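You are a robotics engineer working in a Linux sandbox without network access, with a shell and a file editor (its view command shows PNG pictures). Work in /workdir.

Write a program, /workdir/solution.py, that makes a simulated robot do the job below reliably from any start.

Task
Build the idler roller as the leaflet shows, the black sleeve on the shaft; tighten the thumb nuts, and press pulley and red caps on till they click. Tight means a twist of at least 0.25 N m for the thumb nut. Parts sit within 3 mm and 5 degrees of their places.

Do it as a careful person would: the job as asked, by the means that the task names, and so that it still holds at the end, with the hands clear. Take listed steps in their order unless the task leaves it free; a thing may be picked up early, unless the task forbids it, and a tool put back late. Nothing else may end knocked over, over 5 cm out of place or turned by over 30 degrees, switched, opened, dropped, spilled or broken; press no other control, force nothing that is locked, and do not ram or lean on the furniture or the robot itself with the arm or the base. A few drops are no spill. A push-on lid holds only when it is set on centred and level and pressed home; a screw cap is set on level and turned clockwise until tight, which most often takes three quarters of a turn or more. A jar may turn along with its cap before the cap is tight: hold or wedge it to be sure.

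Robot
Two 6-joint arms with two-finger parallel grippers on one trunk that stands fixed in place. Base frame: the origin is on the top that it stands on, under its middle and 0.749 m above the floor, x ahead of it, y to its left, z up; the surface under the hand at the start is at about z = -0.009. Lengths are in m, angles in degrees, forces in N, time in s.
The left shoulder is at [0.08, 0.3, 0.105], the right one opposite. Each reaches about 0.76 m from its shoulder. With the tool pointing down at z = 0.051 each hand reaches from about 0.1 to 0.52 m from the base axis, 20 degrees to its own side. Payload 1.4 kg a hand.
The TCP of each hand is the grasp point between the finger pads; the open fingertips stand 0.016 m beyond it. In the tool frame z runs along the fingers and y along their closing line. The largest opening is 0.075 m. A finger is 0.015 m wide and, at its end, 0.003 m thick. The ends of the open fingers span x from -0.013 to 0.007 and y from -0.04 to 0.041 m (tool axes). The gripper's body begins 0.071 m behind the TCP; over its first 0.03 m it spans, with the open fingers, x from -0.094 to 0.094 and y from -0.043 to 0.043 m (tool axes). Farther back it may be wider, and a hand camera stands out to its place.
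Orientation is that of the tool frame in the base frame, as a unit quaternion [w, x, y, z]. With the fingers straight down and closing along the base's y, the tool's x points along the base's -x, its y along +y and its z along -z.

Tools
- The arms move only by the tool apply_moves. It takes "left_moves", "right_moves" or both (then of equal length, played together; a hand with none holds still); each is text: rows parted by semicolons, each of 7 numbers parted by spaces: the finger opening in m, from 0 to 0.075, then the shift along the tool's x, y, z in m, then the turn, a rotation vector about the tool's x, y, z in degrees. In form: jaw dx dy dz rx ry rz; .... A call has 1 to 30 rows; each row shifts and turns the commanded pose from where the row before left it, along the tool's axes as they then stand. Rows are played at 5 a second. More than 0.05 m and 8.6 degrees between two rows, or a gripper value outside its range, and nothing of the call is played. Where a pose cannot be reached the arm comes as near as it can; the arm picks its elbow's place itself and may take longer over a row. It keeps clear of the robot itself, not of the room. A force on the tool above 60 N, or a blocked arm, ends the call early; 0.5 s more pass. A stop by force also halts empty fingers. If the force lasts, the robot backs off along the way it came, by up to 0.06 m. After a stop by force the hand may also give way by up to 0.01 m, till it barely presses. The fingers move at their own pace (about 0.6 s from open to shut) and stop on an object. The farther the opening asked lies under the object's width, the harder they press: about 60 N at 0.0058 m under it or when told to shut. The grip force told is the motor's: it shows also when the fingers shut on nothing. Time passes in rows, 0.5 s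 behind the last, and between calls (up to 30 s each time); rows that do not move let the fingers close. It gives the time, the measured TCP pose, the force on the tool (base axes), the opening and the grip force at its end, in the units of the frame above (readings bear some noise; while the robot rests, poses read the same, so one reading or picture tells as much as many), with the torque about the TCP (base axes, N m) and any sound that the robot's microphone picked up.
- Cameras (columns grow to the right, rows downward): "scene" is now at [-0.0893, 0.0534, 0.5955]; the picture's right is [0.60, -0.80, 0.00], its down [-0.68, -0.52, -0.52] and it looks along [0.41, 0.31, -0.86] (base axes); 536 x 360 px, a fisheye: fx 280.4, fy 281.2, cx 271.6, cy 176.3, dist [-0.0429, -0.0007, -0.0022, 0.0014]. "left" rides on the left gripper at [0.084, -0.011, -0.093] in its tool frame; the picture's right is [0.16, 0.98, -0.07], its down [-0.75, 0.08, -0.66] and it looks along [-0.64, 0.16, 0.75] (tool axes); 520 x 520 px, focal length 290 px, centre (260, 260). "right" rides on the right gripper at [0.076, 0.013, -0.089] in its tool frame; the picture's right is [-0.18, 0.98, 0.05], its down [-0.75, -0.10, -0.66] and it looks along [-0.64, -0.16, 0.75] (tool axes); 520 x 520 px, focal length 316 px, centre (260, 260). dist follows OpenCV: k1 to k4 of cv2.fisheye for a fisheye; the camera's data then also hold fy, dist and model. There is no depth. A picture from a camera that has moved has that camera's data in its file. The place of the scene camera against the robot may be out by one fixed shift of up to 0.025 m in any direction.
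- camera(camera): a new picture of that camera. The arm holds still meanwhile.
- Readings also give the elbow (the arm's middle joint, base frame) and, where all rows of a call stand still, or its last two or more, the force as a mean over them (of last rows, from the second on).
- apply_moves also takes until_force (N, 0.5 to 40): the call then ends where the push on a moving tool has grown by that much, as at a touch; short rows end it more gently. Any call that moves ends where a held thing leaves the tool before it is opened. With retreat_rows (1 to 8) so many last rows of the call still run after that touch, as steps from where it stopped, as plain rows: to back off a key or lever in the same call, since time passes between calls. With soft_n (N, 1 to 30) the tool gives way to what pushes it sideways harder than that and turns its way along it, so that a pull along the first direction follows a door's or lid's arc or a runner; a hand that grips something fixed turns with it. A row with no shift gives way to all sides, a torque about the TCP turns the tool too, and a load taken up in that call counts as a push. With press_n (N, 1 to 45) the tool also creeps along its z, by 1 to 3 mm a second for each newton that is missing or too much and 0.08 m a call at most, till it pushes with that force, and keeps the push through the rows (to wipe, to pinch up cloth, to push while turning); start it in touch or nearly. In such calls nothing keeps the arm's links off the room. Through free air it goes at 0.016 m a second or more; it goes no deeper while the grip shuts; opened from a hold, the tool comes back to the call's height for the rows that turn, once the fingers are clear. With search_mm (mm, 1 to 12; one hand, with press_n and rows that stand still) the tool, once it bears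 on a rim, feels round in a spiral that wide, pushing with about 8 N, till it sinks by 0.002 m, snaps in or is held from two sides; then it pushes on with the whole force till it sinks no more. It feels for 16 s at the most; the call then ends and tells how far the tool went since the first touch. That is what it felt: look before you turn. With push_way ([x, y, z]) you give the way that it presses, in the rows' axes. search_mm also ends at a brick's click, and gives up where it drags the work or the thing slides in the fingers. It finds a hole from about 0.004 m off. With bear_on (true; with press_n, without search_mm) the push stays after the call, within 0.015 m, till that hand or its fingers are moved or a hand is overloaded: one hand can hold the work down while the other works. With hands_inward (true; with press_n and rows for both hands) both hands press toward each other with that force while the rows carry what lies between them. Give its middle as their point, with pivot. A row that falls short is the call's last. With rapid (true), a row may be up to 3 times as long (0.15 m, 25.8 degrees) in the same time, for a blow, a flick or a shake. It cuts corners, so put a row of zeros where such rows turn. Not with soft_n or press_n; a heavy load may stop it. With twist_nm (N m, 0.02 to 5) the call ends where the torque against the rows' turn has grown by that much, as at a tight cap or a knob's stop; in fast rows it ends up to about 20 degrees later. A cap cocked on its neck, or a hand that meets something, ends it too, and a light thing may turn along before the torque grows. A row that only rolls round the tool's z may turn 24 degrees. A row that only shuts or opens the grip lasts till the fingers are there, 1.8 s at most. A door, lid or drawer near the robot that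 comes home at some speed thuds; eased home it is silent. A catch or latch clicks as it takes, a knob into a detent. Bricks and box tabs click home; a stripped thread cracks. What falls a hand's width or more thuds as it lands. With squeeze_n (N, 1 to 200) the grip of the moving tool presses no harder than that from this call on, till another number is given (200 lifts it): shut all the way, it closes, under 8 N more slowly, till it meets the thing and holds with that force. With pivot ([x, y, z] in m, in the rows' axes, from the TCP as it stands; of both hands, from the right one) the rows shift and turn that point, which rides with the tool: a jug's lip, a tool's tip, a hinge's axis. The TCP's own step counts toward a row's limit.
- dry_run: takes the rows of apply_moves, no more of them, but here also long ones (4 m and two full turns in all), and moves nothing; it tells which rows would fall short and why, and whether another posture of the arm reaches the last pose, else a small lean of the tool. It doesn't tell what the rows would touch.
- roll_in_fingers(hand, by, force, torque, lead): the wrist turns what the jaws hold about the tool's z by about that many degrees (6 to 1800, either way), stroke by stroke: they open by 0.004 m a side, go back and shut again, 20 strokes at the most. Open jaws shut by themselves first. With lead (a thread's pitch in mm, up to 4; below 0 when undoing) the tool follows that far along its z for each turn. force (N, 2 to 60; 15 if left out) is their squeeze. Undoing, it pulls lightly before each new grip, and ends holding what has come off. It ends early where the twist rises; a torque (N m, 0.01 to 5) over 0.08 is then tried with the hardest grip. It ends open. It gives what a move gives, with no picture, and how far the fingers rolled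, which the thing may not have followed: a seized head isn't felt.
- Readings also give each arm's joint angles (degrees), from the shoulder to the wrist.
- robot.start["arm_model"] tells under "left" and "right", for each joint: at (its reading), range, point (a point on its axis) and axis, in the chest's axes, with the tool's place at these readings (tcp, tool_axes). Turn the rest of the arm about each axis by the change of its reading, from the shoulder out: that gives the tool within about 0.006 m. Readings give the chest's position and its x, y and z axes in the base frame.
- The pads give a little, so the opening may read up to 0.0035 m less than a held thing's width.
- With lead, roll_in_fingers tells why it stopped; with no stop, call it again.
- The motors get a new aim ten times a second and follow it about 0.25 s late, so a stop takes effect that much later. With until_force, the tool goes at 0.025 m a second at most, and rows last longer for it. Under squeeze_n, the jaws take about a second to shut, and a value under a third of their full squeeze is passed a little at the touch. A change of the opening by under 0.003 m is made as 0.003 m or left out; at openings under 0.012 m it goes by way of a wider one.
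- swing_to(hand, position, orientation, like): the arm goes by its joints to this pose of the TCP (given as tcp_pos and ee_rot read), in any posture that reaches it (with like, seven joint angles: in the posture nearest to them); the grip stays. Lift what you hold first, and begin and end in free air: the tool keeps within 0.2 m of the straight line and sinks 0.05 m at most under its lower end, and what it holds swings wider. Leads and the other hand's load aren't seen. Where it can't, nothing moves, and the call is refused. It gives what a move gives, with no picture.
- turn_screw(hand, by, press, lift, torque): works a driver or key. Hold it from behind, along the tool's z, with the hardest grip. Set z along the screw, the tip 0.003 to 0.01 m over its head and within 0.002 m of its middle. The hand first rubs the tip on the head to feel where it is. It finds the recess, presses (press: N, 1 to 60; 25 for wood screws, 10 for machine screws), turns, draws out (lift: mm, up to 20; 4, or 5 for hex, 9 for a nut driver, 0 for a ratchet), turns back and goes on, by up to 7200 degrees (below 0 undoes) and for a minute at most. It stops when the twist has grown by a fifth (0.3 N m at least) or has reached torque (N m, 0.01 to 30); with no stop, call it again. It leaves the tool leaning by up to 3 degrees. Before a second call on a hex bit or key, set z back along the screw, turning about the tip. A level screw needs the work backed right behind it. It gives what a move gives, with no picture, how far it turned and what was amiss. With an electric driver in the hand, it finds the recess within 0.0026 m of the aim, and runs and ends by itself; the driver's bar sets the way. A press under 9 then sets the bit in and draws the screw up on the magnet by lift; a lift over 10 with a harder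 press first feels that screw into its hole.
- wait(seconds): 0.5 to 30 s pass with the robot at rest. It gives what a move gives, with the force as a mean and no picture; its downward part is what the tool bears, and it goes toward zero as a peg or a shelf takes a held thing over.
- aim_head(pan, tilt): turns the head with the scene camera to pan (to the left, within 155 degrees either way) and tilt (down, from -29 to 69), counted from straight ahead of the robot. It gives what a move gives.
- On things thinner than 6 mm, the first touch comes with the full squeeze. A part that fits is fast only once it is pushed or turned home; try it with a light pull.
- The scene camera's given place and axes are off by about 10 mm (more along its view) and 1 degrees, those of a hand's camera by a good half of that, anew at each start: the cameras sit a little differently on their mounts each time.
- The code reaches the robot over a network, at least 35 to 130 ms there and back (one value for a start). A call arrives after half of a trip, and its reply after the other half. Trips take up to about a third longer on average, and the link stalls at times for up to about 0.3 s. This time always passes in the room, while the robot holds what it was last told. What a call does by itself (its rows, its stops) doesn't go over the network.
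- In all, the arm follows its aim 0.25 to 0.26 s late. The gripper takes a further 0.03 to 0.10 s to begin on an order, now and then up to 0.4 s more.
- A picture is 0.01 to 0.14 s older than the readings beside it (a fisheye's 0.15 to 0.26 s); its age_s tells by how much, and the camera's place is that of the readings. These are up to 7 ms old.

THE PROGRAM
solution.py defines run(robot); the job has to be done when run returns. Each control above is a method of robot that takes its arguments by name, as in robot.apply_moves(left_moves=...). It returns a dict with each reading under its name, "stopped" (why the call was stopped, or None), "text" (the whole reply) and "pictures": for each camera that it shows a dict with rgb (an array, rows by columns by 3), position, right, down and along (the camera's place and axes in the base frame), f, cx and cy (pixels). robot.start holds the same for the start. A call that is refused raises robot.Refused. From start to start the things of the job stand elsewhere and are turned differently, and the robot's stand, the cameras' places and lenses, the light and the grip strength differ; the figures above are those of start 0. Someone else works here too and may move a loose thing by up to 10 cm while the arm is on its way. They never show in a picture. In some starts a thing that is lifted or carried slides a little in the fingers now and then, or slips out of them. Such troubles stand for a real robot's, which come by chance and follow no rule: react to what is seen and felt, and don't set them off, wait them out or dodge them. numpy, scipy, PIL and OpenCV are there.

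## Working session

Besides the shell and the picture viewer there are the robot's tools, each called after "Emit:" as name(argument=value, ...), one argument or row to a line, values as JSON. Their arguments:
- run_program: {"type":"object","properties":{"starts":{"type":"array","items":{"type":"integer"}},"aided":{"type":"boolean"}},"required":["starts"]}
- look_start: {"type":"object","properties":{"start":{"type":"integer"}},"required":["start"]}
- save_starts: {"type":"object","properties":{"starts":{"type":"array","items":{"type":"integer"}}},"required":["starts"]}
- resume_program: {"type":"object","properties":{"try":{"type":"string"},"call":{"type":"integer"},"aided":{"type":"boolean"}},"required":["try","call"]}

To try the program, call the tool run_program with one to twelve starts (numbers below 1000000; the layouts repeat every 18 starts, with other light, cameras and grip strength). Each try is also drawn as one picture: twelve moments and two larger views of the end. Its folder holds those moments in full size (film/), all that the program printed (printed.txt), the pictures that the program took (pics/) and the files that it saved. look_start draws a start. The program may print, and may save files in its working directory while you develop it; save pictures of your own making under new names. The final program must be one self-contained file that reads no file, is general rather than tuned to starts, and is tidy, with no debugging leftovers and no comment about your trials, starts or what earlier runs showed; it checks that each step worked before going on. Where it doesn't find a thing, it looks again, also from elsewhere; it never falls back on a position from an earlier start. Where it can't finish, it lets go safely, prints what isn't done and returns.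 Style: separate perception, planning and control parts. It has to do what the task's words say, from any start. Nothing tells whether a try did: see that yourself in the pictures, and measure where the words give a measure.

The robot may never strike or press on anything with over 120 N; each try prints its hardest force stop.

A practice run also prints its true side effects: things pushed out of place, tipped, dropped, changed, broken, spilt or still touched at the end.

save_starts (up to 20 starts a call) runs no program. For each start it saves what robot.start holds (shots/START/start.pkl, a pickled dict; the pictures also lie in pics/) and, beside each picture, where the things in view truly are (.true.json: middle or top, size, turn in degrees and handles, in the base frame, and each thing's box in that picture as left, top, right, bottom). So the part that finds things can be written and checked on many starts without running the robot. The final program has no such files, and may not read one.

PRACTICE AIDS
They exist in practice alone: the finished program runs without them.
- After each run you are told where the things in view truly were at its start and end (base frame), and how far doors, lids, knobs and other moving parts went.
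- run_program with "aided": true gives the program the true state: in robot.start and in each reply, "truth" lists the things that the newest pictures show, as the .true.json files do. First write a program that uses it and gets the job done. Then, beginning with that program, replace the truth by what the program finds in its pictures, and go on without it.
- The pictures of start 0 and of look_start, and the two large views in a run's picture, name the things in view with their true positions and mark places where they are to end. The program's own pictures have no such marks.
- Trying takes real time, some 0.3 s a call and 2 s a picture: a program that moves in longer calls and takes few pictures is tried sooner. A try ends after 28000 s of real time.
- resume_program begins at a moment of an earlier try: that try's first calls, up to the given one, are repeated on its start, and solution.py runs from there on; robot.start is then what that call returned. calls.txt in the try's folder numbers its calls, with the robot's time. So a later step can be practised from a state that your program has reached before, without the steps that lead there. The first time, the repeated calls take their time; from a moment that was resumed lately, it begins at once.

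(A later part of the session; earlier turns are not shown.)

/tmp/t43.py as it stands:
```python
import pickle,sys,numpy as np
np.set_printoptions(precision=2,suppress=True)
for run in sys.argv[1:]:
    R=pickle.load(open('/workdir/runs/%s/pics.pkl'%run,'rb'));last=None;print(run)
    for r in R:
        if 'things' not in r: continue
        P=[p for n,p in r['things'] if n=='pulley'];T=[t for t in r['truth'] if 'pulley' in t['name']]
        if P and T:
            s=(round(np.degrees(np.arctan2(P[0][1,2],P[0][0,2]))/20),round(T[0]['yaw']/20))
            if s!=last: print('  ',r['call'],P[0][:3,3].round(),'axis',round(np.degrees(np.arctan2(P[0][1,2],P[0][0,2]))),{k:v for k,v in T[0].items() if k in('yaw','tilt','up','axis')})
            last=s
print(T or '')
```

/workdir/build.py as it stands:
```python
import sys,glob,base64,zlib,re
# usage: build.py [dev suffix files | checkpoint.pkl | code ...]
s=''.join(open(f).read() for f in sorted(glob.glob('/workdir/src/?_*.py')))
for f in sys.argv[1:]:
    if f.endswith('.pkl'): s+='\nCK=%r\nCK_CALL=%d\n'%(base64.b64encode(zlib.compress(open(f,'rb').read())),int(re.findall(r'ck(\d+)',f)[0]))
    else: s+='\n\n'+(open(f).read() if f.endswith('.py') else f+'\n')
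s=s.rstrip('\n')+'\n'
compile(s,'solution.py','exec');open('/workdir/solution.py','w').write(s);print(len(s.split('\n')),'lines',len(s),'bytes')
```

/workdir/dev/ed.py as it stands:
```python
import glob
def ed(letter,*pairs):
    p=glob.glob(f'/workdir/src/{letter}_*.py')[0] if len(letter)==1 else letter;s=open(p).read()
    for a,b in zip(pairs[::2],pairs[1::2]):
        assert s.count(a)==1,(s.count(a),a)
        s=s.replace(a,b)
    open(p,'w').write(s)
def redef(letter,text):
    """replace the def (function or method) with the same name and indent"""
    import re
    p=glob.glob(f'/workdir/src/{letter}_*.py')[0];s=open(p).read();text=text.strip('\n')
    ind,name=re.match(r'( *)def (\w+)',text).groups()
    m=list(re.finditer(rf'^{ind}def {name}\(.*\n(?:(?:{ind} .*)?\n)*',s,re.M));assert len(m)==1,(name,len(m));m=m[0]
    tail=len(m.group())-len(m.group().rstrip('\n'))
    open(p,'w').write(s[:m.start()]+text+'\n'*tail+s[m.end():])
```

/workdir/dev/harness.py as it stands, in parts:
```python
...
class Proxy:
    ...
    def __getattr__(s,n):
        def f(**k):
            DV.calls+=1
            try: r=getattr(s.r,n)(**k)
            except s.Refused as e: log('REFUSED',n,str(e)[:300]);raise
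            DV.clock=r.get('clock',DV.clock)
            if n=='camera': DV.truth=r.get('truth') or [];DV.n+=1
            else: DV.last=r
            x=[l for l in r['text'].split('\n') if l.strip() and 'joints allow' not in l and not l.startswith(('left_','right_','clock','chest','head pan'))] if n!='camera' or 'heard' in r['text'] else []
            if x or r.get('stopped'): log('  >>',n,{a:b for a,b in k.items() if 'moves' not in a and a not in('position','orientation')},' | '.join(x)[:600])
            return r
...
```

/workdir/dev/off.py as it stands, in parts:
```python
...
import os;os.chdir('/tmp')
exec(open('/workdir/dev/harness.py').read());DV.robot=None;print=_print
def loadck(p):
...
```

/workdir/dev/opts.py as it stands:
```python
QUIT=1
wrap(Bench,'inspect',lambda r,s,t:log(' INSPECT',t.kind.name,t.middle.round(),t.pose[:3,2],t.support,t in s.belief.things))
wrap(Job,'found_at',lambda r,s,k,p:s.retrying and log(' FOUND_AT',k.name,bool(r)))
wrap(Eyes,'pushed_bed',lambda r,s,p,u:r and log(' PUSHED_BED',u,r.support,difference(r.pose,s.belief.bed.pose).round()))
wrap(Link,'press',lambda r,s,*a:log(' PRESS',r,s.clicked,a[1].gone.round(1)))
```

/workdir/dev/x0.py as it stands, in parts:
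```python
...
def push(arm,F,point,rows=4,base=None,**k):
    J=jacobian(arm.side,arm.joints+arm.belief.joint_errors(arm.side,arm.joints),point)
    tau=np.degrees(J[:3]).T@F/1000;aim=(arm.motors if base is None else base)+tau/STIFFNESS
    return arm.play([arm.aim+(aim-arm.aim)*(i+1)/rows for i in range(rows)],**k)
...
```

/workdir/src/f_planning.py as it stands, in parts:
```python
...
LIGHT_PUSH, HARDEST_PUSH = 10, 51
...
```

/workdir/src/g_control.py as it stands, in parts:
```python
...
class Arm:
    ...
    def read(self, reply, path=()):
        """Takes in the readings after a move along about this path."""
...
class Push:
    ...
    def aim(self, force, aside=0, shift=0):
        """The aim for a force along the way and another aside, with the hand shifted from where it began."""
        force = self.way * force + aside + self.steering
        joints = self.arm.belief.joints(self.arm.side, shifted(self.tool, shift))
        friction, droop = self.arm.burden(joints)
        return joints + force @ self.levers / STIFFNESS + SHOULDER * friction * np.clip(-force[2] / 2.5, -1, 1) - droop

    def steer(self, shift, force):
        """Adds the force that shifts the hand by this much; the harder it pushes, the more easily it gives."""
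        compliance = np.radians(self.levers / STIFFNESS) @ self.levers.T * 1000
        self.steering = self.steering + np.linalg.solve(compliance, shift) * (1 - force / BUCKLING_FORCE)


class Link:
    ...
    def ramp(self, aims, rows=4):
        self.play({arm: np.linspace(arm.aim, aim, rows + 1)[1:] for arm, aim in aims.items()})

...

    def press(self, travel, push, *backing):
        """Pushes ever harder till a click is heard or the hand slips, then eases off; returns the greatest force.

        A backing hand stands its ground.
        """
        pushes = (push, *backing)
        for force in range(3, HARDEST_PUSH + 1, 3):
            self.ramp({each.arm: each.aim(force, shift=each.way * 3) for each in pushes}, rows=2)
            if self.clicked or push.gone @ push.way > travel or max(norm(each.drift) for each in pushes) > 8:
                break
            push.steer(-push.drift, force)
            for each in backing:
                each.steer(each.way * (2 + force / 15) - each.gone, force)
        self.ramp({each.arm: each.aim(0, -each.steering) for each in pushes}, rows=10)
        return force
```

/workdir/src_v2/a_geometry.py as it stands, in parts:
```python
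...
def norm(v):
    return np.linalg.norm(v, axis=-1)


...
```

```bash
cd /workdir; grep -E "LEG|PRESS|PRINT|>>|FOUND|TRUTH pulley|RESULT" runs/057_start72/log.txt | cut -c1-200; python /tmp/t43.py 057_start72 | cut -c1-100
```

```text
 271    0.0  LEG pulley [410. 381.  17.] left [10] [120.   0.  12.]
 297  433.8  LEG pulley [121.   2.  12.] right [28] None
 334  487.9   TRUTH pulley [78.9  0.9 34. ] 147.0 89 belief [79.   0.1 33.1]
 353  512.5   TRUTH pulley [75.8  0.7 32. ] 157.0 90 belief [77.1 -0.2 33.3]
 369  533.3   TRUTH pulley [75.8  0.7 32. ] 157.0 90 belief [78.1  0.  32.8]
 371  535.2   TRUTH pulley [75.8  0.7 32. ] 157.0 90 belief [77.7  0.  32.8]
 373  536.8   TRUTH pulley [75.8  0.7 32. ] 157.0 90 belief [77.5  0.  32.8]
 392  566.4  PRESS 51 False [-1.4  2.1 -3.8]
 396  573.2 PRINT Trouble with the pulley: the pulley did not click.
 409  596.5   TRUTH pulley [74.8  0.3 32. ] 157.0 90 belief [75.1  0.1 32.2]
 409  596.5  FOUND_AT pulley True
 426  624.7   TRUTH pulley [74.8  0.3 32. ] 157.0 90 belief [77.8  0.  32.9]
 428  626.5   TRUTH pulley [74.8  0.3 32. ] 157.0 90 belief [77.   0.  32.9]
 430  628.1   TRUTH pulley [74.8  0.3 32. ] 157.0 90 belief [77.3  0.  32.9]
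 448  654.2   >> apply_moves {} stops so far: 1 | stopped in row 4 (right hand): the arm was blocked (hand on something outside); the commanded pose is now the measured one
 448  654.2 PRINT Trouble with the pulley: stopped in row 4 (right hand): the arm was blocked (hand on something outside); the commanded pose is now the measured one.
 449  655.4   >> apply_moves {} stops so far: 1
 450  658.1   >> apply_moves {} stops so far: 1
 451  659.3   >> apply_moves {} stops so far: 1
 452  661.8   >> apply_moves {} stops so far: 1
 453  662.7   >> swing_to {'hand': 'right'} stops so far: 1
 454  669.7   >> apply_moves {} stops so far: 1
 455  670.9   >> apply_moves {} stops so far: 1
 456  671.8   >> swing_to {'hand': 'left'} stops so far: 1
 457  675.7   >> apply_moves {} stops so far: 1
 459  676.8   >> swing_to {'hand': 'left'} stops so far: 1
 460  679.6   >> apply_moves {} stops so far: 1
 461  679.6   TRUTH pulley [74.8  0.3 32. ] 157.0 90 belief [75.1 -0.2 32.6]
 461  679.6  FOUND_AT pulley True
 462  681.3   >> swing_to {'hand': 'left'} stops so far: 1
 463  686.3   >> apply_moves {} stops so far: 1
 465  687.9   >> apply_moves {} stops so far: 1
 467  689.6   >> apply_moves {} stops so far: 1
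 469  691.1   >> apply_moves {} stops so far: 1
 470  692.4   >> apply_moves {} stops so far: 1
 471  693.6   >> apply_moves {} stops so far: 1
 472  694.9   >> apply_moves {} stops so far: 1
 473  696.1   >> apply_moves {} stops so far: 1
 474  697.1   >> swing_to {'hand': 'right'} stops so far: 1
 475  704.1   >> apply_moves {} stops so far: 1
 476  706.4   >> apply_moves {} stops so far: 1
 477  706.4   TRUTH pulley [75.8  0.7 32. ] 157.0 90 belief [78.3  0.  33. ]
 478  708.3   >> apply_moves {} stops so far: 1
 479  708.3   TRUTH pulley [75.8  0.7 32. ] 157.0 90 belief [77.9  0.  33. ]
 480  709.9   >> apply_moves {} stops so far: 1
 481  709.9   TRUTH pulley [74.8  0.3 32. ] 153.0 90 belief [77.4  0.  33. ]
 482  711.5   >> apply_moves {} stops so far: 1
 483  712.9   >> apply_moves {} stops so far: 1
 484  714.4   >> apply_moves {} stops so far: 1
 485  715.9   >> apply_moves {} stops so far: 1
 486  717.4   >> apply_moves {} stops so far: 1
 487  718.9   >> apply_moves {} stops so far: 1
 488  720.3   >> apply_moves {} stops so far: 1
 489  721.8   >> apply_moves {} stops so far: 1
 490  723.2   >> apply_moves {} stops so far: 1
 491  724.6   >> apply_moves {} stops so far: 1
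 492  726.1   >> apply_moves {} stops so far: 1
 493  727.5   >> apply_moves {} stops so far: 1
 494  729.0   >> apply_moves {} stops so far: 1
 495  730.5   >> apply_moves {} stops so far: 1
 496  731.9   >> apply_moves {} stops so far: 1
 497  733.4   >> apply_moves {} stops so far: 1
 498  734.8   >> apply_moves {} stops so far: 1
 499  736.6   >> apply_moves {} stops so far: 2 | stopped in row 4 (right hand): the arm was blocked (hand on something outside); the commanded pose is now the measured one
 499  736.6 PRINT Trouble with the pulley: stopped in row 4 (right hand): the arm was blocked (hand on something outside); the commanded pose is now the measured one.
 500  737.9   >> apply_moves {} stops so far: 2
 501  740.5   >> apply_moves {} stops so far: 2
 502  741.8   >> apply_moves {} stops so far: 2
 503  744.2   >> apply_moves {} stops so far: 2
 504  745.1   >> swing_to {'hand': 'right'} stops so far: 2
 505  752.4   >> apply_moves {} stops so far: 2
 506  754.2   >> apply_moves {} stops so far: 2
 507  755.1   >> swing_to {'hand': 'left'} stops so far: 2
 508  758.8   >> apply_moves {} stops so far: 2
 510  759.9   >> swing_to {'hand': 'left'} stops so far: 2
 511  761.9   >> apply_moves {} stops so far: 2
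 512  761.9   TRUTH pulley [74.8  0.3 32. ] -22.0 90 belief [75.8  0.7 31.4]
 512  761.9  FOUND_AT pulley True
 513  763.7   >> swing_to {'hand': 'left'} stops so far: 2
 514  769.8   >> apply_moves {} stops so far: 2
 516  771.7   >> apply_moves {} stops so far: 2
 518  773.3   >> apply_moves {} stops so far: 2
 520  774.9   >> apply_moves {} stops so far: 2
 521  776.1   >> apply_moves {} stops so far: 2
 522  777.3   >> apply_moves {} stops so far: 2
 523  778.6   >> apply_moves {} stops so far: 2
 524  779.8   >> apply_moves {} stops so far: 2
 525  781.1   >> apply_moves {} stops so far: 2
 526  782.1   >> swing_to {'hand': 'right'} stops so far: 2
 527  789.0   >> apply_moves {} stops so far: 2
 528  790.3   >> apply_moves {} stops so far: 2
 529  790.3   TRUTH pulley [74.8  0.3 32. ] -22.0 90 belief [78.8 -0.  33.1]
 530  792.1   >> apply_moves {} stops so far: 2
 531  792.1   TRUTH pulley [74.8  0.3 32. ] -22.0 90 belief [78.4 -0.  33. ]
 532  793.8   >> apply_moves {} stops so far: 2
 533  793.8   TRUTH pulley [74.8  0.3 32. ] -22.0 90 belief [78. -0. 33.]
 534  795.3   >> apply_moves {} stops so far: 2
 535  796.8   >> apply_moves {} stops so far: 2
 536  798.2   >> apply_moves {} stops so far: 2
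 537  799.7   >> apply_moves {} stops so far: 2
 538  801.2   >> apply_moves {} stops so far: 2
 539  802.6   >> apply_moves {} stops so far: 2
 540  804.1   >> apply_moves {} stops so far: 2
 541  805.6   >> apply_moves {} stops so far: 2
 542  807.0   >> apply_moves {} stops so far: 2
 543  808.5   >> apply_moves {} stops so far: 2
 544  809.9   >> apply_moves {} stops so far: 2
 545  811.4   >> apply_moves {} stops so far: 2
 546  812.9   >> apply_moves {} stops so far: 2
 547  814.3   >> apply_moves {} stops so far: 2
 548  815.8   >> apply_moves {} stops so far: 2
 549  817.3   >> apply_moves {} stops so far: 2
 550  818.6   >> apply_moves {} stops so far: 3 | stopped in row 4 (right hand): the arm was blocked (hand on something outside); the commanded pose is now the measured one
 550  818.6 PRINT Trouble with the pulley: stopped in row 4 (right hand): the arm was blocked (hand on something outside); the commanded pose is now the measured one.
 551  819.8   >> apply_moves {} stops so far: 3
 552  822.3   >> apply_moves {} stops so far: 3
 553  823.5   >> apply_moves {} stops so far: 3
 554  826.0   >> apply_moves {} stops so far: 3
 555  826.9   >> swing_to {'hand': 'right'} stops so far: 3
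 556  833.9   >> apply_moves {} stops so far: 3
 557  834.7   >> swing_to {'hand': 'left'} stops so far: 3
 558  838.5   >> apply_moves {} stops so far: 3
 560  839.6   >> swing_to {'hand': 'left'} stops so far: 3
 561  842.3   >> apply_moves {} stops so far: 3
 562  842.3   TRUTH pulley [74.8  0.3 32. ] -23.0 90 belief [75.8 -0.7 33.5]
 562  842.3  FOUND_AT pulley True
 563  844.1   >> swing_to {'hand': 'left'} stops so far: 3
 564  850.4   >> apply_moves {} stops so far: 3
 566  852.3   >> apply_moves {} stops so far: 3
 568  854.1   >> apply_moves {} stops so far: 3
 570  855.7   >> apply_moves {} stops so far: 3
 571  856.9   >> apply_moves {} stops so far: 3
 572  858.2   >> apply_moves {} stops so far: 3
 573  859.4   >> apply_moves {} stops so far: 3
 574  860.7   >> apply_moves {} stops so far: 3
 575  861.9   >> apply_moves {} stops so far: 3
 576  863.3   >> apply_moves {} stops so far: 3
 577  864.5   >> apply_moves {} stops so far: 3
 578  865.6   >> swing_to {'hand': 'right'} stops so far: 3
 579  872.7   >> apply_moves {} stops so far: 3
 580  875.4   >> apply_moves {} stops so far: 3
 581  875.4   TRUTH pulley [74.8  0.3 32. ] -23.0 90 belief [76.9 -0.  33. ]
 582  877.3   >> apply_moves {} stops so far: 3
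 583  877.3   TRUTH pulley [74.8  0.3 32. ] -23.0 90 belief [76.7 -0.  32.9]
 584  878.9   >> apply_moves {} stops so far: 3
 585  878.9   TRUTH pulley [74.8  0.3 32. ] -21.0 89 belief [77.1 -0.  32.9]
 586  880.5   >> apply_moves {} stops so far: 3
 587  881.8   >> apply_moves {} stops so far: 3
 588  883.0   >> apply_moves {} stops so far: 3
 589  884.2   >> apply_moves {} stops so far: 3
 590  885.5   >> apply_moves {} stops so far: 3
 591  886.8   >> apply_moves {} stops so far: 3
 592  888.2   >> apply_moves {} stops so far: 3
 593  889.7   >> apply_moves {} stops so far: 3
 594  891.3   >> apply_moves {} stops so far: 3
 595  892.7   >> apply_moves {} stops so far: 3
 596  894.2   >> apply_moves {} stops so far: 3
 597  895.6   >> apply_moves {} stops so far: 3
 598  897.1   >> apply_moves {} stops so far: 3
 599  898.6   >> apply_moves {} stops so far: 3
 600  900.1   >> apply_moves {} stops so far: 3
 601  901.5   >> apply_moves {} stops so far: 3
 602  903.0   >> apply_moves {} stops so far: 3
 603  904.5   >> apply_moves {} stops so far: 3
 604  906.0   >> apply_moves {} stops so far: 3
 605  907.4   >> apply_moves {} stops so far: 3
 606  909.4   >> apply_moves {} stops so far: 4 | stopped in row 4 (right hand): the arm was blocked (hand on something outside); the commanded pose is now the measured one
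 606  909.4 PRINT Trouble with the pulley: stopped in row 4 (right hand): the arm was blocked (hand on something outside); the commanded pose is now the measured one.
 607  910.6   >> apply_moves {} stops so far: 4
 608  913.3   >> apply_moves {} stops so far: 4
 609  914.6   >> apply_moves {} stops so far: 4
 610  917.1   >> apply_moves {} stops so far: 4
 611  918.0   >> swing_to {'hand': 'right'} stops so far: 4
 612  924.8   >> apply_moves {} stops so far: 4
 613  926.5   >> apply_moves {} stops so far: 4
 614  927.5   >> swing_to {'hand': 'left'} stops so far: 4
 615  931.2   >> apply_moves {} stops so far: 4
 617  932.4   >> swing_to {'hand': 'left'} stops so far: 4
 618  934.8   >> apply_moves {} stops so far: 4
 619  934.8   TRUTH pulley [74.5  1.2 32. ] 157.0 90 belief [75.5  0.2 32.4]
 619  934.8  FOUND_AT pulley True
 620  936.6   >> swing_to {'hand': 'left'} stops so far: 4
 621  941.5   >> apply_moves {} stops so far: 4
 623  943.4   >> apply_moves {} stops so far: 4
 625  945.1   >> apply_moves {} stops so far: 4
 627  946.6   >> apply_moves {} stops so far: 4
 628  947.9   >> apply_moves {} stops so far: 4
 629  949.1   >> apply_moves {} stops so far: 4
 630  950.4   >> apply_moves {} stops so far: 4
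 631  951.6   >> apply_moves {} stops so far: 4
 632  952.9   >> apply_moves {} stops so far: 4
 633  953.9   >> swing_to {'hand': 'right'} stops so far: 4
 634  961.1   >> apply_moves {} stops so far: 4
 635  963.5   >> apply_moves {} stops so far: 4
 636  963.5   TRUTH pulley [74.8  0.3 32. ] 157.0 90 belief [77.6  0.  33.2]
 637  965.4   >> apply_moves {} stops so far: 4
 638  965.4   TRUTH pulley [74.8  0.3 32. ] 157.0 90 belief [77.3  0.  33.1]
 639  967.0   >> apply_moves {} stops so far: 4
 640  967.0   TRUTH pulley [74.8  0.3 32. ] 157.0 89 belief [77.4  0.  33.1]
 641  968.6   >> apply_moves {} stops so far: 4
 642  970.0   >> apply_moves {} stops so far: 4
 643  971.5   >> apply_moves {} stops so far: 4
 644  972.9   >> apply_moves {} stops so far: 4
 645  974.4   >> apply_moves {} stops so far: 4
 646  975.8   >> apply_moves {} stops so far: 4
 647  977.3   >> apply_moves {} stops so far: 4
 648  978.8   >> apply_moves {} stops so far: 4
 649  980.2   >> apply_moves {} stops so far: 4
 650  981.7   >> apply_moves {} stops so far: 4
 651  983.2   >> apply_moves {} stops so far: 4
 652  984.6   >> apply_moves {} stops so far: 4
 653  986.1   >> apply_moves {} stops so far: 4
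 654  987.5   >> apply_moves {} stops so far: 4
 655  989.0   >> apply_moves {} stops so far: 4
 656  990.4   >> apply_moves {} stops so far: 4
 657  991.9   >> apply_moves {} stops so far: 4
 658  993.3   >> apply_moves {} stops so far: 4
 659  996.4   >> apply_moves {} stops so far: 4
 659  996.4  PRESS 51 False [-1.5  0.9 -2.6]
 660  997.9   >> apply_moves {} stops so far: 4
 661  999.3   >> apply_moves {} stops so far: 4
 662 1001.2   >> apply_moves {} stops so far: 4
 663 1003.0   >> apply_moves {} stops so far: 4
 663 1003.0 PRINT Trouble with the pulley: the pulley did not click.
 664 1004.3   >> apply_moves {} stops so far: 4
 665 1005.7   >> apply_moves {} stops so far: 4
 666 1007.0   >> apply_moves {} stops so far: 4
 667 1008.6   >> apply_moves {} stops so far: 4
 668 1009.6   >> swing_to {'hand': 'right'} stops so far: 4
 669 1016.7   >> apply_moves {} stops so far: 4
 670 1018.4   >> apply_moves {} stops so far: 4
 671 1019.2   >> swing_to {'hand': 'left'} stops so far: 4
 672 1022.9   >> apply_moves {} stops so far: 4
 673 1022.9  LEG pulley [327. 107.  26.] left [32] [420.  30.  12.]
 674 1026.8   >> swing_to {'hand': 'left'} stops so far: 4
 675 1031.6   >> apply_moves {} stops so far: 4
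 678 1033.4   >> apply_moves {} stops so far: 4
 680 1035.5   >> apply_moves {} stops so far: 4
 682 1037.3   >> apply_moves {'squeeze_n': 200} stops so far: 4
 683 1039.8   >> apply_moves {} stops so far: 4
 684 1041.5   >> apply_moves {} stops so far: 4
 686 1042.5   >> swing_to {'hand': 'left'} stops so far: 4
 687 1047.7   >> apply_moves {} stops so far: 4
 689 1049.5   >> apply_moves {} stops so far: 4
 690 1050.8   >> apply_moves {} stops so far: 4
 691 1052.2   >> apply_moves {} stops so far: 4
 692 1053.1   >> apply_moves {} stops so far: 4
 693 1054.5   >> apply_moves {} stops so far: 4
 694 1055.4   >> apply_moves {} stops so far: 4
 695 1056.8   >> apply_moves {} stops so far: 4
 696 1058.9   >> apply_moves {} stops so far: 4
 697 1058.9  LEG pulley [421.  22.  12.] right [28] None
 698 1061.4   >> swing_to {'hand': 'left'} stops so far: 4
 699 1066.9   >> apply_moves {} stops so far: 4
 700 1067.8   >> swing_to {'hand': 'right'} stops so far: 4
 701 1074.7   >> apply_moves {} stops so far: 4
 702 1075.9   >> apply_moves {} stops so far: 4
 705 1077.8   >> apply_moves {} stops so far: 4
 707 1079.2   >> apply_moves {} stops so far: 4
 708 1080.5   >> apply_moves {} stops so far: 4
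 709 1082.3   >> apply_moves {} stops so far: 4
 711 1084.2   >> apply_moves {'squeeze_n': 200} stops so far: 4
 712 1086.1   >> apply_moves {} stops so far: 4
 714 1087.3   >> swing_to {'hand': 'right'} stops so far: 4
 715 1090.6   >> apply_moves {} stops so far: 4
 717 1092.5   >> apply_moves {} stops so far: 4
 719 1094.6   >> apply_moves {} stops so far: 4
 720 1096.0   >> swing_to {'hand': 'left'} stops so far: 4
 721 1101.6   >> apply_moves {} stops so far: 4
 723 1103.3   >> apply_moves {} stops so far: 4
 725 1105.2   >> apply_moves {} stops so far: 4
 727 1106.8   >> apply_moves {} stops so far: 4
 728 1108.0   >> apply_moves {} stops so far: 4
 730 1109.6   >> apply_moves {} stops so far: 4
 731 1109.6   TRUTH pulley [93.2  0.5 33. ] 155.0 90 belief [95.   0.2 33.1]
 732 1111.1   >> apply_moves {} stops so far: 4
 733 1112.3   >> apply_moves {} stops so far: 4
 734 1113.6   >> apply_moves {} stops so far: 4
 735 1114.8   >> apply_moves {} stops so far: 4
 736 1116.1   >> apply_moves {} stops so far: 4
 737 1117.3   >> apply_moves {} stops so far: 4
 738 1118.6   >> apply_moves {} stops so far: 4
 739 1119.8   >> apply_moves {} stops so far: 4
 740 1121.7   >> apply_moves {} stops so far: 4
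 741 1122.5   >> apply_moves {} stops so far: 4
 742 1125.2   >> apply_moves {} stops so far: 4
 743 1126.0   >> apply_moves {} stops so far: 4
 744 1126.9   >> apply_moves {} stops so far: 4
 745 1128.4   >> apply_moves {} stops so far: 4
 746 1130.2   >> apply_moves {} stops so far: 4
 747 1130.2   TRUTH pulley [80.2  0.4 32. ] 155.0 90 belief [81.8  0.1 33.1]
 748 1132.0   >> swing_to {'hand': 'left'} stops so far: 4
 749 1137.8   >> apply_moves {} stops so far: 4
 751 1139.5   >> apply_moves {} stops so far: 4
 753 1141.2   >> apply_moves {} stops so far: 4
 755 1142.8   >> apply_moves {} stops so far: 4
 756 1144.0   >> apply_moves {} stops so far: 4
 757 1145.3   >> apply_moves {} stops so far: 4
 758 1146.3   >> swing_to {'hand': 'right'} stops so far: 4
 759 1150.7   >> apply_moves {} stops so far: 4
 760 1150.7   TRUTH pulley [80.2  0.4 32. ] 155.0 90 belief [83.6 -0.  33.2]
 761 1152.7   >> apply_moves {} stops so far: 4
 762 1152.7   TRUTH pulley [80.2  0.4 32. ] 155.0 90 belief [83.5  0.  33.2]
 763 1154.3   >> apply_moves {} stops so far: 4
 764 1154.3   TRUTH pulley [80.2  0.4 32. ] 155.0 90 belief [83.6  0.  33.1]
 765 1155.9   >> apply_moves {} stops so far: 4
 766 1157.3   >> apply_moves {} stops so far: 4
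 767 1158.8   >> apply_moves {} stops so far: 4
 768 1160.3   >> apply_moves {} stops so far: 4
 769 1161.7   >> apply_moves {} stops so far: 4
 770 1163.2   >> apply_moves {} stops so far: 4
 771 1164.6   >> apply_moves {} stops so far: 4
 772 1166.1   >> apply_moves {} stops so far: 4
 773 1167.6   >> apply_moves {} heard: snap | stops so far: 4
 774 1170.7   >> apply_moves {} stops so far: 4
 774 1170.7  PRESS 24 True [-0.1  4.   0.4]
 775 1172.1   >> apply_moves {} stops so far: 4
 776 1173.6   >> apply_moves {} stops so far: 4
 777 1175.4   >> apply_moves {} stops so far: 4
 778 1177.3   >> apply_moves {} stops so far: 4
 778 1177.3 == RESULT 5 True she[52.9  0.7 26. ]/0 she[-53.3   0.2  26. ]/0 sha[ 5.4  0.1 32. ]/90 sle[ 0.9  0.4 32. ]/90 pul[80.2  0.4 32. ]/90 bed [0.358, 0.183, 0.019] -113.0
057_start72
   277 [410. 381.  17.] axis 80 {'yaw': -10.0, 'tilt': 90}
   285 [412. 381.  43.] axis 80 {'yaw': -12.0, 'tilt': 90}
   289 [118.  -1.  36.] axis -90 {'yaw': -177.0, 'tilt': 91}
   297 [120.   1.  12.] axis -90 {'yaw': 180.0, 'tilt': 90}
   316 [327. 105.  73.] axis -113 {'yaw': 147.0, 'tilt': 89}
   322 [319.  92.  63.] axis -113 {'yaw': 152.0, 'tilt': 90}
   329 [325. 106.  29.] axis -113 {'yaw': 149.0, 'tilt': 89}
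   353 [326. 105.  26.] axis -113 {'yaw': 157.0, 'tilt': 90}
   509 [326. 108.  26.] axis -113 {'yaw': -22.0, 'tilt': 90}
   616 [328. 108.  26.] axis -113 {'yaw': 157.0, 'tilt': 90}
   673 [327. 107.  26.] axis 67 {'yaw': 157.0, 'tilt': 90}
   688 [422.  29.  37.] axis -170 {'yaw': -79.0, 'tilt': 91}
   716 [325. 107.  72.] axis -113 {'yaw': 153.0, 'tilt': 91}
[{'name': 'belt pulley', 'centre': [0.327, 0.109, 0.023], 'size': [0.038, 0.038, 0.015], 'yaw': 155.
```

```bash
cd /workdir && cat > /tmp/e4.py <<'EOF'
exec(open('/workdir/dev/ed.py').read())
redef('g','''
    def press(self, travel, push, *backing):
        """Pushes ever harder till a click is heard or a hand slips or is stopped, then eases off; returns the greatest force.

        A backing hand stands its ground.
        """
        pushes = (push, *backing)
        with contextlib.suppress(Trouble):
            for force in range(3, HARDEST_PUSH + 1, 3):
                self.ramp({each.arm: each.aim(force, shift=each.way * 3) for each in pushes}, rows=2)
                if self.clicked or push.gone @ push.way > travel or max(norm(each.drift) for each in pushes) > 8:
                    break
                push.steer(-push.drift, force)
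                for each in backing:
                    each.steer(each.way * (2 + force / 15) - each.gone, force)
        self.ramp({each.arm: each.aim(0, -each.steering) for each in pushes}, rows=10)
        return force
''')
ed('/workdir/dev/harness.py',"'clock','chest','head pan'","'clock','chest','head pan','stops so far'")
EOF
python /tmp/e4.py; python build.py dev/harness.py dev/opts.py "ATTEMPTS=6"; cp -r src src_v3
```

```text
3074 lines 159096 bytes
```

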